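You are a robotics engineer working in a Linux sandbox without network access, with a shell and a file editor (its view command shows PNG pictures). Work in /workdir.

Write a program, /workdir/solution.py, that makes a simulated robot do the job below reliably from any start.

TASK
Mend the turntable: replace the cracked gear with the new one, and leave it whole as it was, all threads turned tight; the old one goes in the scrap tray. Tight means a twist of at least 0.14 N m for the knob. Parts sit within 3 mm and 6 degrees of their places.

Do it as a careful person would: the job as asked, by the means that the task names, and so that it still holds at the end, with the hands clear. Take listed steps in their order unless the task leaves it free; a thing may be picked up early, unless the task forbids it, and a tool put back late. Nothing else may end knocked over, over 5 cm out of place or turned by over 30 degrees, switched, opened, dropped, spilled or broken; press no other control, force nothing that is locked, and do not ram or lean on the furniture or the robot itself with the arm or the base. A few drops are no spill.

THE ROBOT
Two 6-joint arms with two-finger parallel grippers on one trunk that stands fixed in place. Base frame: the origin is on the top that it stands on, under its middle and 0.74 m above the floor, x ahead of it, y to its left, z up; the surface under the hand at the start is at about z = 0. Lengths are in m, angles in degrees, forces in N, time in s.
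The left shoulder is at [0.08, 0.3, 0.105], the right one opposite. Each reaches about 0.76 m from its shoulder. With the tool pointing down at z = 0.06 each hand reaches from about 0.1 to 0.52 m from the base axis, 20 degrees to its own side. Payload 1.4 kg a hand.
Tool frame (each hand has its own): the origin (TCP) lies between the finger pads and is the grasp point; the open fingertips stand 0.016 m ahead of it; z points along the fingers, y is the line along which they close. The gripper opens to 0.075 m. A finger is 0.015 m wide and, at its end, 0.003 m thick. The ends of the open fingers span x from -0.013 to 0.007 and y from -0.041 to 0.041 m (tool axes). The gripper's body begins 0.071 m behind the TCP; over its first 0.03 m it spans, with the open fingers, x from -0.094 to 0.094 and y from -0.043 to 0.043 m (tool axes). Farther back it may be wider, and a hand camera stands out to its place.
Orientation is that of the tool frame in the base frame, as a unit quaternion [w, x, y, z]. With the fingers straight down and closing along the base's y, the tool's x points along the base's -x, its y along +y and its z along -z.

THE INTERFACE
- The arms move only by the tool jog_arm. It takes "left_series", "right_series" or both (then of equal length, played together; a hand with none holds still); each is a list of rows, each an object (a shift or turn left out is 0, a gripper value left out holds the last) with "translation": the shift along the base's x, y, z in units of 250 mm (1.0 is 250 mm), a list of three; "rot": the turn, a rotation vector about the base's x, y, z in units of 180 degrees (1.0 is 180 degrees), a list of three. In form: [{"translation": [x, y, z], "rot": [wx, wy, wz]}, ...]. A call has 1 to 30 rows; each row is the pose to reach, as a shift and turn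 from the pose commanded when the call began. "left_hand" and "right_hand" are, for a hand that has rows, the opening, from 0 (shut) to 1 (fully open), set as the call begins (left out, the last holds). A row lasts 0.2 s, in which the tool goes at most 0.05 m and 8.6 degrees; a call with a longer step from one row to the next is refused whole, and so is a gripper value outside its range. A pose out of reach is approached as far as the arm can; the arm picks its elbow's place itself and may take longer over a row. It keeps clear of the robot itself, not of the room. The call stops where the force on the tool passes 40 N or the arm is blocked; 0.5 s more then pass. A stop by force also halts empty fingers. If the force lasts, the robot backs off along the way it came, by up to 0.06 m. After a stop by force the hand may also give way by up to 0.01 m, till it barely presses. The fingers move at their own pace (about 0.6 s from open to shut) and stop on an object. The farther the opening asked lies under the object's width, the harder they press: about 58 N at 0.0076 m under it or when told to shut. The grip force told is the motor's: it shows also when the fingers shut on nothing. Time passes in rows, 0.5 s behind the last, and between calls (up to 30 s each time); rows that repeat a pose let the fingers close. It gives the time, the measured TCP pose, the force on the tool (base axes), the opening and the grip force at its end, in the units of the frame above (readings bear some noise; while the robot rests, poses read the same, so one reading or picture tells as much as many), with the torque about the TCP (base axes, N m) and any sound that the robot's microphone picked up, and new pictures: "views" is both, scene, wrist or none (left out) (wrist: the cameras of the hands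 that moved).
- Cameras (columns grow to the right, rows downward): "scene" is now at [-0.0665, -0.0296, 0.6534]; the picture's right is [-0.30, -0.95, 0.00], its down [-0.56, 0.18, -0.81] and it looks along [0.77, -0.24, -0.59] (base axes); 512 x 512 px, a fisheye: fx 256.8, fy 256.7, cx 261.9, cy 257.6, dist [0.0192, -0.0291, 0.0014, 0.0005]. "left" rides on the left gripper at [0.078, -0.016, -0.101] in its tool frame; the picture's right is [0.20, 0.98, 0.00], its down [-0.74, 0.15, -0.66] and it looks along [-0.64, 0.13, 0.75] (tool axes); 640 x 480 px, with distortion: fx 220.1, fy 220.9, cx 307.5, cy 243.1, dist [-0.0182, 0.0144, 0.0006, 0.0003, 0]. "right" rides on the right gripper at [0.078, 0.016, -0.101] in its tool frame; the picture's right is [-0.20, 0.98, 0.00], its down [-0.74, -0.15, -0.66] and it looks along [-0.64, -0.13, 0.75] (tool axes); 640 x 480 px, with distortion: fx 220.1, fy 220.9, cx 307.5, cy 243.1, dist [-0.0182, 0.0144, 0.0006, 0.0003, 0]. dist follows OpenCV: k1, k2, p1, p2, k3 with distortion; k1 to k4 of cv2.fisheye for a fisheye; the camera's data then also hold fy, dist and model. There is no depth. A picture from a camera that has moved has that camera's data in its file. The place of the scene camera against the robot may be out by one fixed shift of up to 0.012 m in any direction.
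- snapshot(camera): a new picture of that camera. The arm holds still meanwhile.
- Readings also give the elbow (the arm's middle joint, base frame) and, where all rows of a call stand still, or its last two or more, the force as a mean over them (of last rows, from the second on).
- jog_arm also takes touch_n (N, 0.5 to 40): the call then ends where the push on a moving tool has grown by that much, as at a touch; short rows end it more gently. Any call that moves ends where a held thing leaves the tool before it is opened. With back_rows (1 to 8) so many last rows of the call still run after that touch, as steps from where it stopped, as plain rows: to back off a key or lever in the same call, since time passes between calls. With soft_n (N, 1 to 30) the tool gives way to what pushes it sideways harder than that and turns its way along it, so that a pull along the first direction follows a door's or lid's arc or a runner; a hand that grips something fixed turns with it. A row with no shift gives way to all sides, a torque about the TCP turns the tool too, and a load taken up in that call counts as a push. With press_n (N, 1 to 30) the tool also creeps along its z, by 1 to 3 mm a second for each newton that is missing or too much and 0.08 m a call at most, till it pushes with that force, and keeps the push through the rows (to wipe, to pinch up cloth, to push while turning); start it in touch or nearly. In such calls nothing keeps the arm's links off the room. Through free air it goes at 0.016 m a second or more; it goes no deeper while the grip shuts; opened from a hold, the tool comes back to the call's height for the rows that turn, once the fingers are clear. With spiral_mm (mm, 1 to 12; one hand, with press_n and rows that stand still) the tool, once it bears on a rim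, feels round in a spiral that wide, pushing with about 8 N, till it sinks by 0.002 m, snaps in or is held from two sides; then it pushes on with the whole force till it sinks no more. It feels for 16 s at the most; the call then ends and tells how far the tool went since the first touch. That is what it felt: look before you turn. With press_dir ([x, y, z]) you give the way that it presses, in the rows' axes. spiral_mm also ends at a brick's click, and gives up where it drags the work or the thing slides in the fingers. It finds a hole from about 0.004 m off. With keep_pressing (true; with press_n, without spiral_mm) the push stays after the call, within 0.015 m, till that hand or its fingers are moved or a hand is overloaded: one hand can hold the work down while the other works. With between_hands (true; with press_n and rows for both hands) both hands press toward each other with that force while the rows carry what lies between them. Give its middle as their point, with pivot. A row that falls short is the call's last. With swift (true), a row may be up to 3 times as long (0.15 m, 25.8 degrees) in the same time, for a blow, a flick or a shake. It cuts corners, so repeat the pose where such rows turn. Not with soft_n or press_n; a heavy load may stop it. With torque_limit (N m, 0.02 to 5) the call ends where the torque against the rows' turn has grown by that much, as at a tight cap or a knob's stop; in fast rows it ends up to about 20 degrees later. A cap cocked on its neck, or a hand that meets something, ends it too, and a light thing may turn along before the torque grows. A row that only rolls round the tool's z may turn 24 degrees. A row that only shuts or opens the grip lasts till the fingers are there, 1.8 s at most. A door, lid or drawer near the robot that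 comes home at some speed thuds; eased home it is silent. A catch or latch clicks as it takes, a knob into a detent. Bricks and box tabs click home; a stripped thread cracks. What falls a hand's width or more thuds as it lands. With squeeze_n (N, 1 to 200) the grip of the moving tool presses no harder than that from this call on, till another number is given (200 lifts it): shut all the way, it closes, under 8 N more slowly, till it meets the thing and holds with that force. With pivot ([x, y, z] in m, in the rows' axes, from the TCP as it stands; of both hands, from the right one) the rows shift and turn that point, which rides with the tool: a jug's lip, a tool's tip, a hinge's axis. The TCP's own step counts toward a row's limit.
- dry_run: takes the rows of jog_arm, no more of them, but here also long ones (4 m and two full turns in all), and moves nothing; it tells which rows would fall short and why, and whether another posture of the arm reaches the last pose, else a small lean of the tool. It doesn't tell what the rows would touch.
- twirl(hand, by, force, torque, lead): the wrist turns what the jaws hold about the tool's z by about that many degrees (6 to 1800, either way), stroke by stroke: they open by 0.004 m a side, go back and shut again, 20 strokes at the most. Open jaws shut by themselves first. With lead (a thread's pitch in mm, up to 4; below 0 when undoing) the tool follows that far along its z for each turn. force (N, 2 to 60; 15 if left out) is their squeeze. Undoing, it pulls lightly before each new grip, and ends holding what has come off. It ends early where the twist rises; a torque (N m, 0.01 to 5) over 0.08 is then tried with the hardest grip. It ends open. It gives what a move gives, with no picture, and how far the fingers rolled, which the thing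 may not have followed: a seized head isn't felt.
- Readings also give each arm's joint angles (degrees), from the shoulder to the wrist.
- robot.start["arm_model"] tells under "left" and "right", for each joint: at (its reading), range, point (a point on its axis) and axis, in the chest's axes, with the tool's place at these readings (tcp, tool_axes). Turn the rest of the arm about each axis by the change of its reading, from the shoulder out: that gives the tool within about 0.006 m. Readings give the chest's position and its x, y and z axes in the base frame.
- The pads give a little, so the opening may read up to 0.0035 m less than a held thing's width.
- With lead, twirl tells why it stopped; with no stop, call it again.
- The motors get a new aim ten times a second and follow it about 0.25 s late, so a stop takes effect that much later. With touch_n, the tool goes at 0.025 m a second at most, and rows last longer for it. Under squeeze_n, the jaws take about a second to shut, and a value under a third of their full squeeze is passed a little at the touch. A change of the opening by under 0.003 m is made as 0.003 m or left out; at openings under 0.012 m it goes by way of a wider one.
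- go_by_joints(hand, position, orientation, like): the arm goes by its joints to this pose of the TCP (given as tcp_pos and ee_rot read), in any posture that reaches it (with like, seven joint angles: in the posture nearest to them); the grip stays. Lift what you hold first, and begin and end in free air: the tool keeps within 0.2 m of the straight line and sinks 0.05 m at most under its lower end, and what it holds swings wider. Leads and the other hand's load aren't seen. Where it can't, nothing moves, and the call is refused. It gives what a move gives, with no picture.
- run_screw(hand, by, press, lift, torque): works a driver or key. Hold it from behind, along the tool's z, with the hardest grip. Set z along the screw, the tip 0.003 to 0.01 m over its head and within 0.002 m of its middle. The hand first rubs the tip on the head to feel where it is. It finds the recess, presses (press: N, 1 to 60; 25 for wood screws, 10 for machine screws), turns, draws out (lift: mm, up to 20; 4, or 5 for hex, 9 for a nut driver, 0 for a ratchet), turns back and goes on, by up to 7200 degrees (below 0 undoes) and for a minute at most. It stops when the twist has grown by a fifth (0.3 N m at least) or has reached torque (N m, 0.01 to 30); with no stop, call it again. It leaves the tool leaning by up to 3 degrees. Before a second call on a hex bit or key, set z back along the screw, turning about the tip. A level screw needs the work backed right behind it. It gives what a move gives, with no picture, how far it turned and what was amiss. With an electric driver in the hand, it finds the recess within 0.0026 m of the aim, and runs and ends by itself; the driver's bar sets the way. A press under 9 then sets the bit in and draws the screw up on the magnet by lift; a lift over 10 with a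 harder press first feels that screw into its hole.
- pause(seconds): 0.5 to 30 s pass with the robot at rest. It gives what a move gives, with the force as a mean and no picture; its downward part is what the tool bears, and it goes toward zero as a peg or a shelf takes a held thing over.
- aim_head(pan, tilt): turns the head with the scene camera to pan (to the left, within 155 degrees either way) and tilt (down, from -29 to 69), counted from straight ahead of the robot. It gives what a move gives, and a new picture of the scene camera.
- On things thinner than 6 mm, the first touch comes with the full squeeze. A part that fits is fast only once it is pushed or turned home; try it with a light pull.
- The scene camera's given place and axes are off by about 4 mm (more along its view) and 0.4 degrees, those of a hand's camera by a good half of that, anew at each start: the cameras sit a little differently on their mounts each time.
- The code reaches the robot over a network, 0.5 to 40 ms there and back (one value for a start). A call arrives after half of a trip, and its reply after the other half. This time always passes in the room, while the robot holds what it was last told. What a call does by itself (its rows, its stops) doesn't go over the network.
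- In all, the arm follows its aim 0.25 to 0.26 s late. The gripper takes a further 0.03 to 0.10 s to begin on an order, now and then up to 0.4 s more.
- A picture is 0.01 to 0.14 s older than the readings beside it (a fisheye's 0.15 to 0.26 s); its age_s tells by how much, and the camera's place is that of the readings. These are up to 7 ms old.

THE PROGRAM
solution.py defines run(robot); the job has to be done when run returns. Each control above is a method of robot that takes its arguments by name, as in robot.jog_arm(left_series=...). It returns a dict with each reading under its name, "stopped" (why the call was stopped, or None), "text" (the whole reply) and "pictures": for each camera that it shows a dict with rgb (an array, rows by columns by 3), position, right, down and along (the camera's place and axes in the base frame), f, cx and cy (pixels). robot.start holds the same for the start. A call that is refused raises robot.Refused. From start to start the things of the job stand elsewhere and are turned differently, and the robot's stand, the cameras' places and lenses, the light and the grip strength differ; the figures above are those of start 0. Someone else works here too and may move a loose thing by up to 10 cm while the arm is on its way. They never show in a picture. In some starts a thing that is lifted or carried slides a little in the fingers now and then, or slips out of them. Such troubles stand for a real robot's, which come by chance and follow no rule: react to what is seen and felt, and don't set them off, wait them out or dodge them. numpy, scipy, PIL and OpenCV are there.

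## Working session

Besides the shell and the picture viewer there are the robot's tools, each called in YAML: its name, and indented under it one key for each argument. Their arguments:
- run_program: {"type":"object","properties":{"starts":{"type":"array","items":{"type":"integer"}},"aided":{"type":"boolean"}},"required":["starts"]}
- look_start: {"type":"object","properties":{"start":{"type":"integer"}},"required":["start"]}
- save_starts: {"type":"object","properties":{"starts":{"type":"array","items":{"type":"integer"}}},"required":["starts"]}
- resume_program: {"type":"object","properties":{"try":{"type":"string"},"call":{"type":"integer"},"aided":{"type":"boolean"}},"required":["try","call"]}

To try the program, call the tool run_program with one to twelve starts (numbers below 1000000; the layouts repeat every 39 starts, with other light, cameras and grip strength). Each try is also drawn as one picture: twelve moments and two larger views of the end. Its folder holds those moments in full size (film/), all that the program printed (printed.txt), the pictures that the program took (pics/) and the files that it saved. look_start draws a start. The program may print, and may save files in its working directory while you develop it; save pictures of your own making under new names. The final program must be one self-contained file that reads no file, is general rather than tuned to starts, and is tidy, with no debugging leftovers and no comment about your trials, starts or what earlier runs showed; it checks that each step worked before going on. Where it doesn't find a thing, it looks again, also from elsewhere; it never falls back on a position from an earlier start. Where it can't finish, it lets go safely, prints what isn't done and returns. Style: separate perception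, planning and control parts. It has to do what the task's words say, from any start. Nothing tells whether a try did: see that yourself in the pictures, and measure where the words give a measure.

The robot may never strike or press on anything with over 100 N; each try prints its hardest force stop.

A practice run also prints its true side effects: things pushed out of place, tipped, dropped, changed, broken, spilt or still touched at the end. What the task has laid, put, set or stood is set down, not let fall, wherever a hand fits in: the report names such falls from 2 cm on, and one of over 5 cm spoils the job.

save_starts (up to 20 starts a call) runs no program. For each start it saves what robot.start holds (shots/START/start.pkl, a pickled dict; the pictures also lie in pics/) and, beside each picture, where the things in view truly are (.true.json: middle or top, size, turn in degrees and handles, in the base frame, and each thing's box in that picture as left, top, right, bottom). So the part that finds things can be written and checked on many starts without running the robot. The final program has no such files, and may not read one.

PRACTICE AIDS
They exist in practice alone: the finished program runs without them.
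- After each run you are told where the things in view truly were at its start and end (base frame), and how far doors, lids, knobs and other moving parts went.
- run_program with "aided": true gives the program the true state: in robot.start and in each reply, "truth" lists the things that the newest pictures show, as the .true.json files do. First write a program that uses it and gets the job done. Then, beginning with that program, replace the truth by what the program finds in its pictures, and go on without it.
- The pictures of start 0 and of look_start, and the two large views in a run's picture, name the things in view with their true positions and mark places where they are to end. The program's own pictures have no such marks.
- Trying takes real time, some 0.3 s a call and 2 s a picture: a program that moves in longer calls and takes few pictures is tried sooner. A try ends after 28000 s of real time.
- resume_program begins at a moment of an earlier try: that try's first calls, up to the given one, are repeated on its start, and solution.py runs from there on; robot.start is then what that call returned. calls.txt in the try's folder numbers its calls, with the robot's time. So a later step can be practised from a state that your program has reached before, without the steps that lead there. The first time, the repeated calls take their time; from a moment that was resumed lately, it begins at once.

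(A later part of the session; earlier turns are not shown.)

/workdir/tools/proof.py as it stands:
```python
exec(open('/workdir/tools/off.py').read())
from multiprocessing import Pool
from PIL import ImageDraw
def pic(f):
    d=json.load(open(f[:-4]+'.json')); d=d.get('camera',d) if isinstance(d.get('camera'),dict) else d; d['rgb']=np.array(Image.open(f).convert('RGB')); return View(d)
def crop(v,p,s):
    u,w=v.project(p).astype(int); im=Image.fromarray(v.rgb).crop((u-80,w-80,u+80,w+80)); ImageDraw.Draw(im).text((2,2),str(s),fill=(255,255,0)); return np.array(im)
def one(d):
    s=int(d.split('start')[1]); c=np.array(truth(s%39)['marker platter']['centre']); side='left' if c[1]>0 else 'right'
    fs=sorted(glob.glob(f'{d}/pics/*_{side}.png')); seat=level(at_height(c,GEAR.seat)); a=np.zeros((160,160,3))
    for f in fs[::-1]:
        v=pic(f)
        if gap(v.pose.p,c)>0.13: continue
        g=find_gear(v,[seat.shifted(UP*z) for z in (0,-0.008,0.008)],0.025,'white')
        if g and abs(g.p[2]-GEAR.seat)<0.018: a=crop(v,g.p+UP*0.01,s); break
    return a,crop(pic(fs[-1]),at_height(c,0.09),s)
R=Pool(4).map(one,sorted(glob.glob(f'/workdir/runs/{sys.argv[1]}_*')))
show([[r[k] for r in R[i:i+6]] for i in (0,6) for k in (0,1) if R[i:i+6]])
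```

View /workdir/view/p79.png

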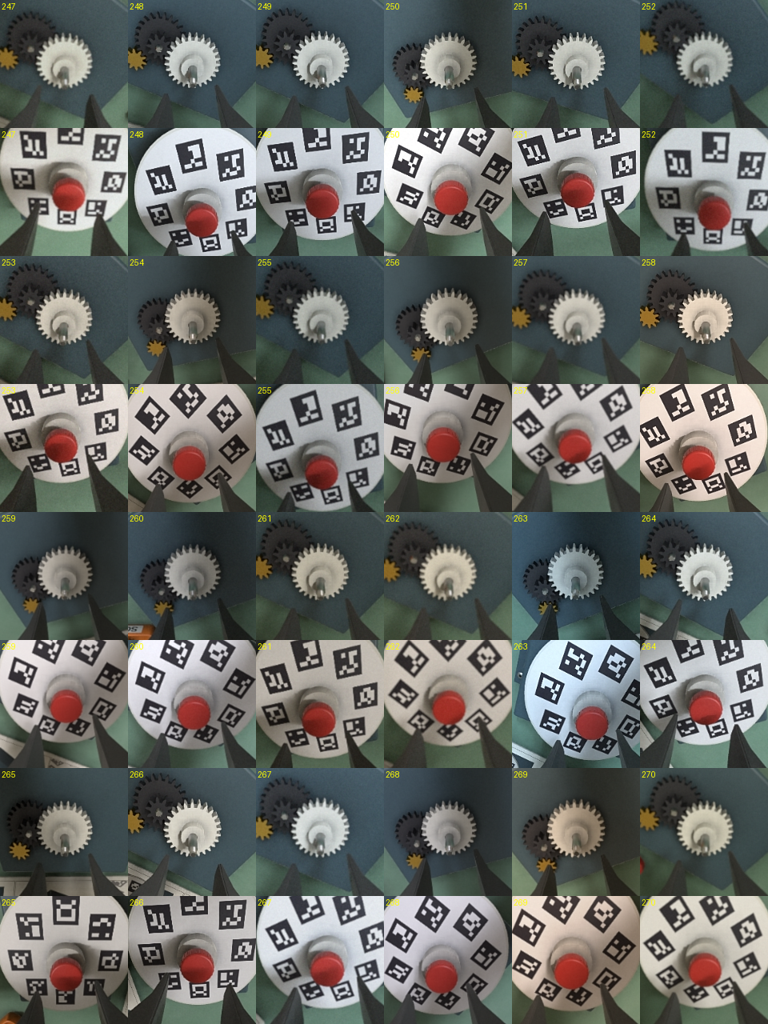

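run_program:
  starts: [271,272,273,274,275,276,277,278,279,282,283,284]

```text
start 271: the program ran to its end; ended at 403 s after 279 calls; force stops 0; side effects: none; picture: runs/080_start271/film.png
truly, at the start (base frame, m): new gear middle [0.32, -0.358, 0.01], turned 69.0 degrees; marker platter middle [0.267, -0.158, 0.077], turned -45.0 degrees; knob middle [0.267, -0.158, 0.098], turned -45.0 degrees; scrap tray top [0.476, -0.185, 0.004], turned -39.0 degrees; scrap tray middle [0.476, -0.185, 0.014], turned -39.0 degrees; pinion middle [0.535, -0.511, 0.009], turned 45.0 degrees; rubber pad middle [0.638, -0.402, 0.012], turned -30.0 degrees; leaflet middle [0.481, 0.088, 0.133], turned -50.0 degrees; toothed rack middle [0.606, -0.491, 0.017], turned -40.0 degrees; servo middle [0.591, -0.569, 0.025], turned -33.0 degrees; gripper finger middle [0.701, -0.451, 0.043], turned -55.0 degrees
truly, at the end (base frame, m): marker platter middle [0.266, -0.158, 0.077], turned -45.0 degrees; knob middle [0.267, -0.158, 0.098], turned 100.0 degrees; cracked gear middle [0.481, -0.185, 0.014], turned -79.0 degrees; scrap tray top [0.476, -0.185, 0.004], turned -39.0 degrees; scrap tray middle [0.476, -0.185, 0.014], turned -39.0 degrees; leaflet middle [0.481, 0.088, 0.133], turned -50.0 degrees; pinion middle [0.535, -0.511, 0.009], turned 45.0 degrees; toothed rack middle [0.606, -0.491, 0.017], turned -40.0 degrees; rubber pad middle [0.638, -0.402, 0.012], turned -30.0 degrees; servo middle [0.591, -0.569, 0.025], turned -33.0 degrees
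The turntable is mended.

start 272: the program ran to its end; ended at 394 s after 290 calls; force stops 0; side effects: none; picture: runs/080_start272/film.png
truly, at the start (base frame, m): new gear middle [0.182, -0.219, 0.01], turned 130.0 degrees; marker platter middle [0.277, -0.1, 0.077], turned -90.0 degrees; knob middle [0.277, -0.1, 0.098], turned -90.0 degrees; scrap tray top [0.33, -0.279, 0.004], turned -67.0 degrees; scrap tray middle [0.33, -0.279, 0.014], turned -67.0 degrees; leaflet middle [0.57, -0.165, 0.133], turned -99.0 degrees; rubber pad middle [0.367, -0.535, 0.012], turned -75.0 degrees; toothed rack middle [0.282, -0.576, 0.017], turned -85.0 degrees; pinion middle [0.217, -0.54, 0.009], turned 0.0 degrees; gripper finger middle [0.377, -0.615, 0.043], turned -100.0 degrees; servo middle [0.215, -0.62, 0.025], turned -78.0 degrees
truly, at the end (base frame, m): idler wheel middle [0.277, -0.136, 0.047], turned -90.0 degrees; marker platter middle [0.277, -0.1, 0.077], turned -90.0 degrees; knob middle [0.277, -0.1, 0.098], turned 24.0 degrees; cracked gear middle [0.34, -0.279, 0.014], turned -129.0 degrees; scrap tray top [0.33, -0.279, 0.004], turned -67.0 degrees; scrap tray middle [0.33, -0.279, 0.014], turned -67.0 degrees; rubber pad middle [0.367, -0.535, 0.012], turned -75.0 degrees; pinion middle [0.217, -0.54, 0.009], turned 0.0 degrees; leaflet middle [0.57, -0.165, 0.133], turned -99.0 degrees; toothed rack middle [0.282, -0.576, 0.017], turned -85.0 degrees; gripper finger middle [0.377, -0.615, 0.043], turned -100.0 degrees; servo middle [0.215, -0.62, 0.025], turned -78.0 degrees
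The turntable is mended.

start 273: the program ran to its end; ended at 442 s after 322 calls; force stops 0; side effects: none; picture: runs/080_start273/film.png
truly, at the start (base frame, m): new gear middle [0.26, -0.348, 0.01], turned -39.0 degrees; marker platter middle [0.277, -0.1, 0.077], turned -90.0 degrees; knob middle [0.277, -0.1, 0.098], turned -90.0 degrees; scrap tray top [0.406, -0.295, 0.004], turned -112.0 degrees; scrap tray middle [0.406, -0.295, 0.014], turned -112.0 degrees; rubber pad middle [0.367, -0.535, 0.012], turned -75.0 degrees; leaflet middle [0.517, 0.008, 0.133], turned -95.0 degrees; toothed rack middle [0.282, -0.576, 0.017], turned -85.0 degrees; pinion middle [0.217, -0.54, 0.009], turned 0.0 degrees; gripper finger middle [0.377, -0.615, 0.043], turned -100.0 degrees; servo middle [0.215, -0.62, 0.025], turned -78.0 degrees
truly, at the end (base frame, m): idler wheel middle [0.277, -0.136, 0.047], turned -90.0 degrees; marker platter middle [0.277, -0.1, 0.077], turned -90.0 degrees; knob middle [0.277, -0.1, 0.098], turned -102.0 degrees; cracked gear middle [0.408, -0.294, 0.014], turned -131.0 degrees; scrap tray top [0.406, -0.295, 0.004], turned -112.0 degrees; scrap tray middle [0.406, -0.295, 0.014], turned -112.0 degrees; rubber pad middle [0.367, -0.535, 0.012], turned -75.0 degrees; pinion middle [0.217, -0.54, 0.009], turned 0.0 degrees; toothed rack middle [0.282, -0.576, 0.017], turned -85.0 degrees; leaflet middle [0.517, 0.008, 0.133], turned -95.0 degrees; gripper finger middle [0.377, -0.615, 0.043], turned -100.0 degrees; servo middle [0.215, -0.62, 0.025], turned -78.0 degrees
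The turntable is mended.

start 274: the program ran to its end; ended at 415 s after 315 calls; force stops 0; side effects: none; picture: runs/080_start274/film.png
truly, at the start (base frame, m): new gear middle [0.146, -0.233, 0.01], turned -109.0 degrees; marker platter middle [0.277, -0.1, 0.077], turned -90.0 degrees; knob middle [0.277, -0.1, 0.098], turned -90.0 degrees; scrap tray top [0.368, -0.288, 0.004], turned -109.0 degrees; scrap tray middle [0.368, -0.288, 0.014], turned -109.0 degrees; leaflet middle [0.566, -0.125, 0.133], turned -95.0 degrees; rubber pad middle [0.367, -0.535, 0.012], turned -75.0 degrees; toothed rack middle [0.282, -0.576, 0.017], turned -85.0 degrees; pinion middle [0.217, -0.54, 0.009], turned 0.0 degrees; gripper finger middle [0.377, -0.615, 0.043], turned -100.0 degrees; servo middle [0.215, -0.62, 0.025], turned -78.0 degrees
truly, at the end (base frame, m): idler wheel middle [0.277, -0.136, 0.047], turned -90.0 degrees; marker platter middle [0.277, -0.1, 0.077], turned -91.0 degrees; knob middle [0.277, -0.1, 0.098], turned 18.0 degrees; cracked gear middle [0.367, -0.288, 0.014], turned -127.0 degrees; scrap tray top [0.368, -0.288, 0.004], turned -109.0 degrees; scrap tray middle [0.368, -0.288, 0.014], turned -109.0 degrees; rubber pad middle [0.367, -0.535, 0.012], turned -75.0 degrees; pinion middle [0.217, -0.54, 0.009], turned 0.0 degrees; toothed rack middle [0.282, -0.576, 0.017], turned -85.0 degrees; leaflet middle [0.566, -0.125, 0.133], turned -95.0 degrees; gripper finger middle [0.377, -0.615, 0.043], turned -100.0 degrees; servo middle [0.215, -0.62, 0.025], turned -78.0 degrees
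The turntable is mended.

start 275: the program ran to its end; ended at 400 s after 282 calls; force stops 0; side effects: none; picture: runs/080_start275/film.png
truly, at the start (base frame, m): new gear middle [0.225, -0.348, 0.01], turned 72.0 degrees; marker platter middle [0.267, -0.158, 0.077], turned -45.0 degrees; knob middle [0.267, -0.158, 0.098], turned -45.0 degrees; scrap tray top [0.422, -0.306, 0.004], turned -62.0 degrees; scrap tray middle [0.422, -0.306, 0.014], turned -62.0 degrees; leaflet middle [0.485, -0.057, 0.133], turned -47.0 degrees; pinion middle [0.535, -0.511, 0.009], turned 45.0 degrees; rubber pad middle [0.638, -0.402, 0.012], turned -30.0 degrees; servo middle [0.591, -0.569, 0.025], turned -33.0 degrees; gripper finger middle [0.701, -0.451, 0.043], turned -55.0 degrees
truly, at the end (base frame, m): marker platter middle [0.266, -0.158, 0.077], turned -45.0 degrees; knob middle [0.267, -0.158, 0.098], turned 98.0 degrees; cracked gear middle [0.427, -0.306, 0.014], turned -78.0 degrees; scrap tray top [0.422, -0.306, 0.004], turned -62.0 degrees; scrap tray middle [0.422, -0.306, 0.014], turned -62.0 degrees; leaflet middle [0.485, -0.057, 0.133], turned -47.0 degrees; rubber pad middle [0.638, -0.402, 0.012], turned -30.0 degrees; servo middle [0.591, -0.569, 0.025], turned -33.0 degrees
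The turntable is mended.

start 276: the program ran to its end; ended at 394 s after 281 calls; force stops 0; side effects: none; picture: runs/080_start276/film.png
truly, at the start (base frame, m): new gear middle [0.258, -0.307, 0.01], turned -74.0 degrees; marker platter middle [0.277, -0.1, 0.077], turned -90.0 degrees; knob middle [0.277, -0.1, 0.098], turned -90.0 degrees; scrap tray top [0.371, -0.312, 0.004], turned -87.0 degrees; scrap tray middle [0.371, -0.312, 0.014], turned -87.0 degrees; leaflet middle [0.567, -0.188, 0.133], turned -83.0 degrees; rubber pad middle [0.367, -0.535, 0.012], turned -75.0 degrees; toothed rack middle [0.282, -0.576, 0.017], turned -85.0 degrees; pinion middle [0.217, -0.54, 0.009], turned 0.0 degrees; gripper finger middle [0.377, -0.615, 0.043], turned -100.0 degrees; servo middle [0.215, -0.62, 0.025], turned -78.0 degrees
truly, at the end (base frame, m): idler wheel middle [0.277, -0.136, 0.047], turned -90.0 degrees; marker platter middle [0.277, -0.1, 0.077], turned -90.0 degrees; knob middle [0.277, -0.1, 0.098], turned 56.0 degrees; cracked gear middle [0.375, -0.315, 0.014], turned -121.0 degrees; scrap tray top [0.371, -0.312, 0.004], turned -87.0 degrees; scrap tray middle [0.371, -0.312, 0.014], turned -87.0 degrees; rubber pad middle [0.367, -0.535, 0.012], turned -75.0 degrees; leaflet middle [0.567, -0.188, 0.133], turned -83.0 degrees; pinion middle [0.217, -0.54, 0.009], turned 0.0 degrees; toothed rack middle [0.282, -0.576, 0.017], turned -85.0 degrees; gripper finger middle [0.377, -0.615, 0.043], turned -100.0 degrees; servo middle [0.215, -0.62, 0.025], turned -78.0 degrees
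The turntable is mended.

start 277: the program ran to its end; ended at 415 s after 296 calls; force stops 0; side effects: none; picture: runs/080_start277/film.png
truly, at the start (base frame, m): new gear middle [0.369, -0.099, 0.01], turned -174.0 degrees; marker platter middle [0.227, -0.1, 0.077], turned -90.0 degrees; knob middle [0.227, -0.1, 0.098], turned -90.0 degrees; scrap tray top [0.309, -0.319, 0.004], turned -71.0 degrees; scrap tray middle [0.309, -0.319, 0.014], turned -71.0 degrees; leaflet middle [0.537, -0.207, 0.133], turned -87.0 degrees; rubber pad middle [0.317, -0.535, 0.012], turned -75.0 degrees; gripper finger middle [0.327, -0.615, 0.043], turned -100.0 degrees; toothed rack middle [0.232, -0.576, 0.017], turned -85.0 degrees; pinion middle [0.167, -0.54, 0.009], turned 0.0 degrees; servo middle [0.165, -0.62, 0.025], turned -78.0 degrees
truly, at the end (base frame, m): idler wheel middle [0.227, -0.136, 0.047], turned -90.0 degrees; marker platter middle [0.227, -0.1, 0.077], turned -90.0 degrees; knob middle [0.227, -0.1, 0.098], turned -47.0 degrees; cracked gear middle [0.319, -0.324, 0.014], turned -130.0 degrees; scrap tray top [0.309, -0.319, 0.004], turned -71.0 degrees; scrap tray middle [0.309, -0.319, 0.014], turned -71.0 degrees; leaflet middle [0.537, -0.207, 0.133], turned -87.0 degrees; rubber pad middle [0.317, -0.535, 0.012], turned -75.0 degrees; toothed rack middle [0.232, -0.576, 0.017], turned -85.0 degrees; pinion middle [0.167, -0.54, 0.009], turned 0.0 degrees; gripper finger middle [0.327, -0.615, 0.043], turned -100.0 degrees; servo middle [0.165, -0.62, 0.025], turned -78.0 degrees
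The turntable is mended.

start 278: the program ran to its end; ended at 406 s after 282 calls; force stops 0; side effects: none; picture: runs/080_start278/film.png
truly, at the start (base frame, m): new gear middle [0.303, -0.28, 0.01], turned 138.0 degrees; marker platter middle [0.277, -0.1, 0.077], turned -90.0 degrees; knob middle [0.277, -0.1, 0.098], turned -90.0 degrees; scrap tray top [0.436, -0.301, 0.004], turned -67.0 degrees; scrap tray middle [0.436, -0.301, 0.014], turned -67.0 degrees; rubber pad middle [0.367, -0.535, 0.012], turned -75.0 degrees; leaflet middle [0.518, 0.003, 0.133], turned -91.0 degrees; toothed rack middle [0.282, -0.576, 0.017], turned -85.0 degrees; pinion middle [0.217, -0.54, 0.009], turned 0.0 degrees; gripper finger middle [0.377, -0.615, 0.043], turned -100.0 degrees; servo middle [0.215, -0.62, 0.025], turned -78.0 degrees
truly, at the end (base frame, m): idler wheel middle [0.277, -0.136, 0.047], turned -90.0 degrees; marker platter middle [0.277, -0.1, 0.077], turned -90.0 degrees; knob middle [0.277, -0.1, 0.098], turned 68.0 degrees; cracked gear middle [0.445, -0.301, 0.014], turned -132.0 degrees; scrap tray top [0.436, -0.301, 0.004], turned -67.0 degrees; scrap tray middle [0.436, -0.301, 0.014], turned -67.0 degrees; rubber pad middle [0.367, -0.535, 0.012], turned -75.0 degrees; pinion middle [0.217, -0.54, 0.009], turned 0.0 degrees; toothed rack middle [0.282, -0.576, 0.017], turned -85.0 degrees; leaflet middle [0.518, 0.003, 0.133], turned -91.0 degrees; gripper finger middle [0.377, -0.615, 0.043], turned -100.0 degrees; servo middle [0.215, -0.62, 0.025], turned -78.0 degrees
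The turntable is mended.

start 279: the program ran to its end; ended at 395 s after 283 calls; force stops 0; side effects: none; picture: runs/080_start279/film.png
truly, at the start (base frame, m): new gear middle [0.278, -0.373, 0.01], turned 117.0 degrees; marker platter middle [0.267, -0.158, 0.077], turned -45.0 degrees; knob middle [0.267, -0.158, 0.098], turned -45.0 degrees; scrap tray top [0.485, -0.244, 0.004], turned -45.0 degrees; scrap tray middle [0.485, -0.244, 0.014], turned -45.0 degrees; pinion middle [0.535, -0.511, 0.009], turned 45.0 degrees; rubber pad middle [0.638, -0.402, 0.012], turned -30.0 degrees; leaflet middle [0.375, 0.086, 0.133], turned -39.0 degrees; servo middle [0.591, -0.569, 0.025], turned -33.0 degrees; gripper finger middle [0.701, -0.451, 0.043], turned -55.0 degrees
truly, at the end (base frame, m): marker platter middle [0.266, -0.158, 0.077], turned -45.0 degrees; knob middle [0.267, -0.158, 0.098], turned 106.0 degrees; cracked gear middle [0.491, -0.237, 0.014], turned -86.0 degrees; scrap tray top [0.485, -0.244, 0.004], turned -45.0 degrees; scrap tray middle [0.485, -0.244, 0.014], turned -45.0 degrees; leaflet middle [0.375, 0.086, 0.133], turned -39.0 degrees; pinion middle [0.535, -0.511, 0.009], turned 45.0 degrees; rubber pad middle [0.638, -0.402, 0.012], turned -30.0 degrees; servo middle [0.591, -0.569, 0.025], turned -33.0 degrees
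The turntable is mended.

start 282: the program ran to its end; ended at 404 s after 285 calls; force stops 0; side effects: none; picture: runs/080_start282/film.png
truly, at the start (base frame, m): new gear middle [0.218, -0.227, 0.01], turned -14.0 degrees; marker platter middle [0.277, -0.1, 0.077], turned -90.0 degrees; knob middle [0.277, -0.1, 0.098], turned -90.0 degrees; scrap tray top [0.307, -0.385, 0.004], turned -7.0 degrees; scrap tray middle [0.307, -0.385, 0.014], turned -7.0 degrees; leaflet middle [0.593, -0.123, 0.133], turned -84.0 degrees; rubber pad middle [0.367, -0.535, 0.012], turned -75.0 degrees; toothed rack middle [0.282, -0.576, 0.017], turned -85.0 degrees; pinion middle [0.217, -0.54, 0.009], turned 0.0 degrees; gripper finger middle [0.377, -0.615, 0.043], turned -100.0 degrees; servo middle [0.215, -0.62, 0.025], turned -78.0 degrees
truly, at the end (base frame, m): idler wheel middle [0.277, -0.136, 0.047], turned -90.0 degrees; marker platter middle [0.277, -0.1, 0.077], turned -90.0 degrees; knob middle [0.277, -0.1, 0.098], turned 44.0 degrees; cracked gear middle [0.307, -0.39, 0.014], turned -152.0 degrees; scrap tray top [0.306, -0.385, 0.004], turned -7.0 degrees; scrap tray middle [0.306, -0.385, 0.014], turned -7.0 degrees; rubber pad middle [0.367, -0.535, 0.012], turned -75.0 degrees; pinion middle [0.217, -0.54, 0.009], turned 0.0 degrees; toothed rack middle [0.282, -0.576, 0.017], turned -85.0 degrees; leaflet middle [0.593, -0.123, 0.133], turned -84.0 degrees; gripper finger middle [0.377, -0.615, 0.043], turned -100.0 degrees; servo middle [0.215, -0.62, 0.025], turned -78.0 degrees
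The turntable is mended.

start 283: the program ran to its end; ended at 406 s after 291 calls; force stops 0; side effects: none; picture: runs/080_start283/film.png
truly, at the start (base frame, m): new gear middle [0.274, -0.381, 0.01], turned 72.0 degrees; marker platter middle [0.267, -0.158, 0.077], turned -45.0 degrees; knob middle [0.267, -0.158, 0.098], turned -45.0 degrees; scrap tray top [0.413, -0.304, 0.004], turned -66.0 degrees; scrap tray middle [0.413, -0.304, 0.014], turned -66.0 degrees; pinion middle [0.535, -0.511, 0.009], turned 45.0 degrees; rubber pad middle [0.638, -0.402, 0.012], turned -30.0 degrees; leaflet middle [0.52, -0.004, 0.133], turned -52.0 degrees; servo middle [0.591, -0.569, 0.025], turned -33.0 degrees; gripper finger middle [0.701, -0.451, 0.043], turned -55.0 degrees
truly, at the end (base frame, m): marker platter middle [0.267, -0.157, 0.077], turned -45.0 degrees; knob middle [0.267, -0.158, 0.098], turned 134.0 degrees; cracked gear middle [0.416, -0.306, 0.014], turned -77.0 degrees; scrap tray top [0.413, -0.304, 0.004], turned -66.0 degrees; scrap tray middle [0.413, -0.304, 0.014], turned -66.0 degrees; leaflet middle [0.52, -0.004, 0.133], turned -52.0 degrees; rubber pad middle [0.638, -0.402, 0.012], turned -30.0 degrees; servo middle [0.591, -0.569, 0.025], turned -33.0 degrees
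The turntable is mended.

start 284: the program ran to its end; ended at 398 s after 278 calls; force stops 0; side effects: none; picture: runs/080_start284/film.png
truly, at the start (base frame, m): new gear middle [0.291, -0.388, 0.01], turned -155.0 degrees; marker platter middle [0.267, -0.158, 0.077], turned -45.0 degrees; knob middle [0.267, -0.158, 0.098], turned -45.0 degrees; scrap tray top [0.434, -0.333, 0.004], turned -158.0 degrees; scrap tray middle [0.434, -0.333, 0.014], turned -158.0 degrees; pinion middle [0.535, -0.511, 0.009], turned 45.0 degrees; rubber pad middle [0.638, -0.402, 0.012], turned -30.0 degrees; leaflet middle [0.556, -0.051, 0.133], turned -64.0 degrees; servo middle [0.591, -0.569, 0.025], turned -33.0 degrees; gripper finger middle [0.701, -0.451, 0.043], turned -55.0 degrees
truly, at the end (base frame, m): marker platter middle [0.266, -0.158, 0.077], turned -45.0 degrees; knob middle [0.267, -0.158, 0.098], turned 123.0 degrees; cracked gear middle [0.442, -0.334, 0.014], turned -85.0 degrees; scrap tray top [0.434, -0.333, 0.004], turned -158.0 degrees; scrap tray middle [0.434, -0.333, 0.014], turned -158.0 degrees; leaflet middle [0.556, -0.051, 0.133], turned -64.0 degrees; pinion middle [0.535, -0.511, 0.009], turned 45.0 degrees; rubber pad middle [0.638, -0.402, 0.012], turned -30.0 degrees; servo middle [0.591, -0.569, 0.025], turned -33.0 degrees
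The turntable is mended.
```

```bash
cd /workdir && cmp solution.py bak/final_d.py && echo same && wc -l solution.py && python3 -m py_compile solution.py && echo compiled && python3 tools/proof.py 080; ls -la view/a.png; grep -nE "open\(|truth|pickle|imwrite|imread|np\.save|np\.load" solution.py
```

```text
same
1662 solution.py
compiled
-rw-r--r-- 1 agent agent 941819 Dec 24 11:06 view/a.png
```

View /workdir/view/a.png

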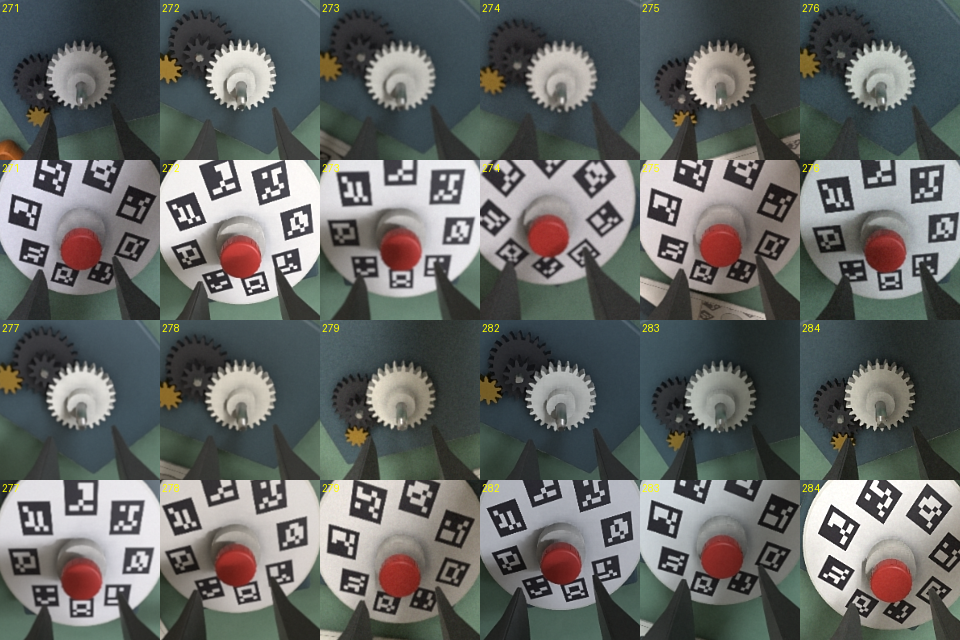

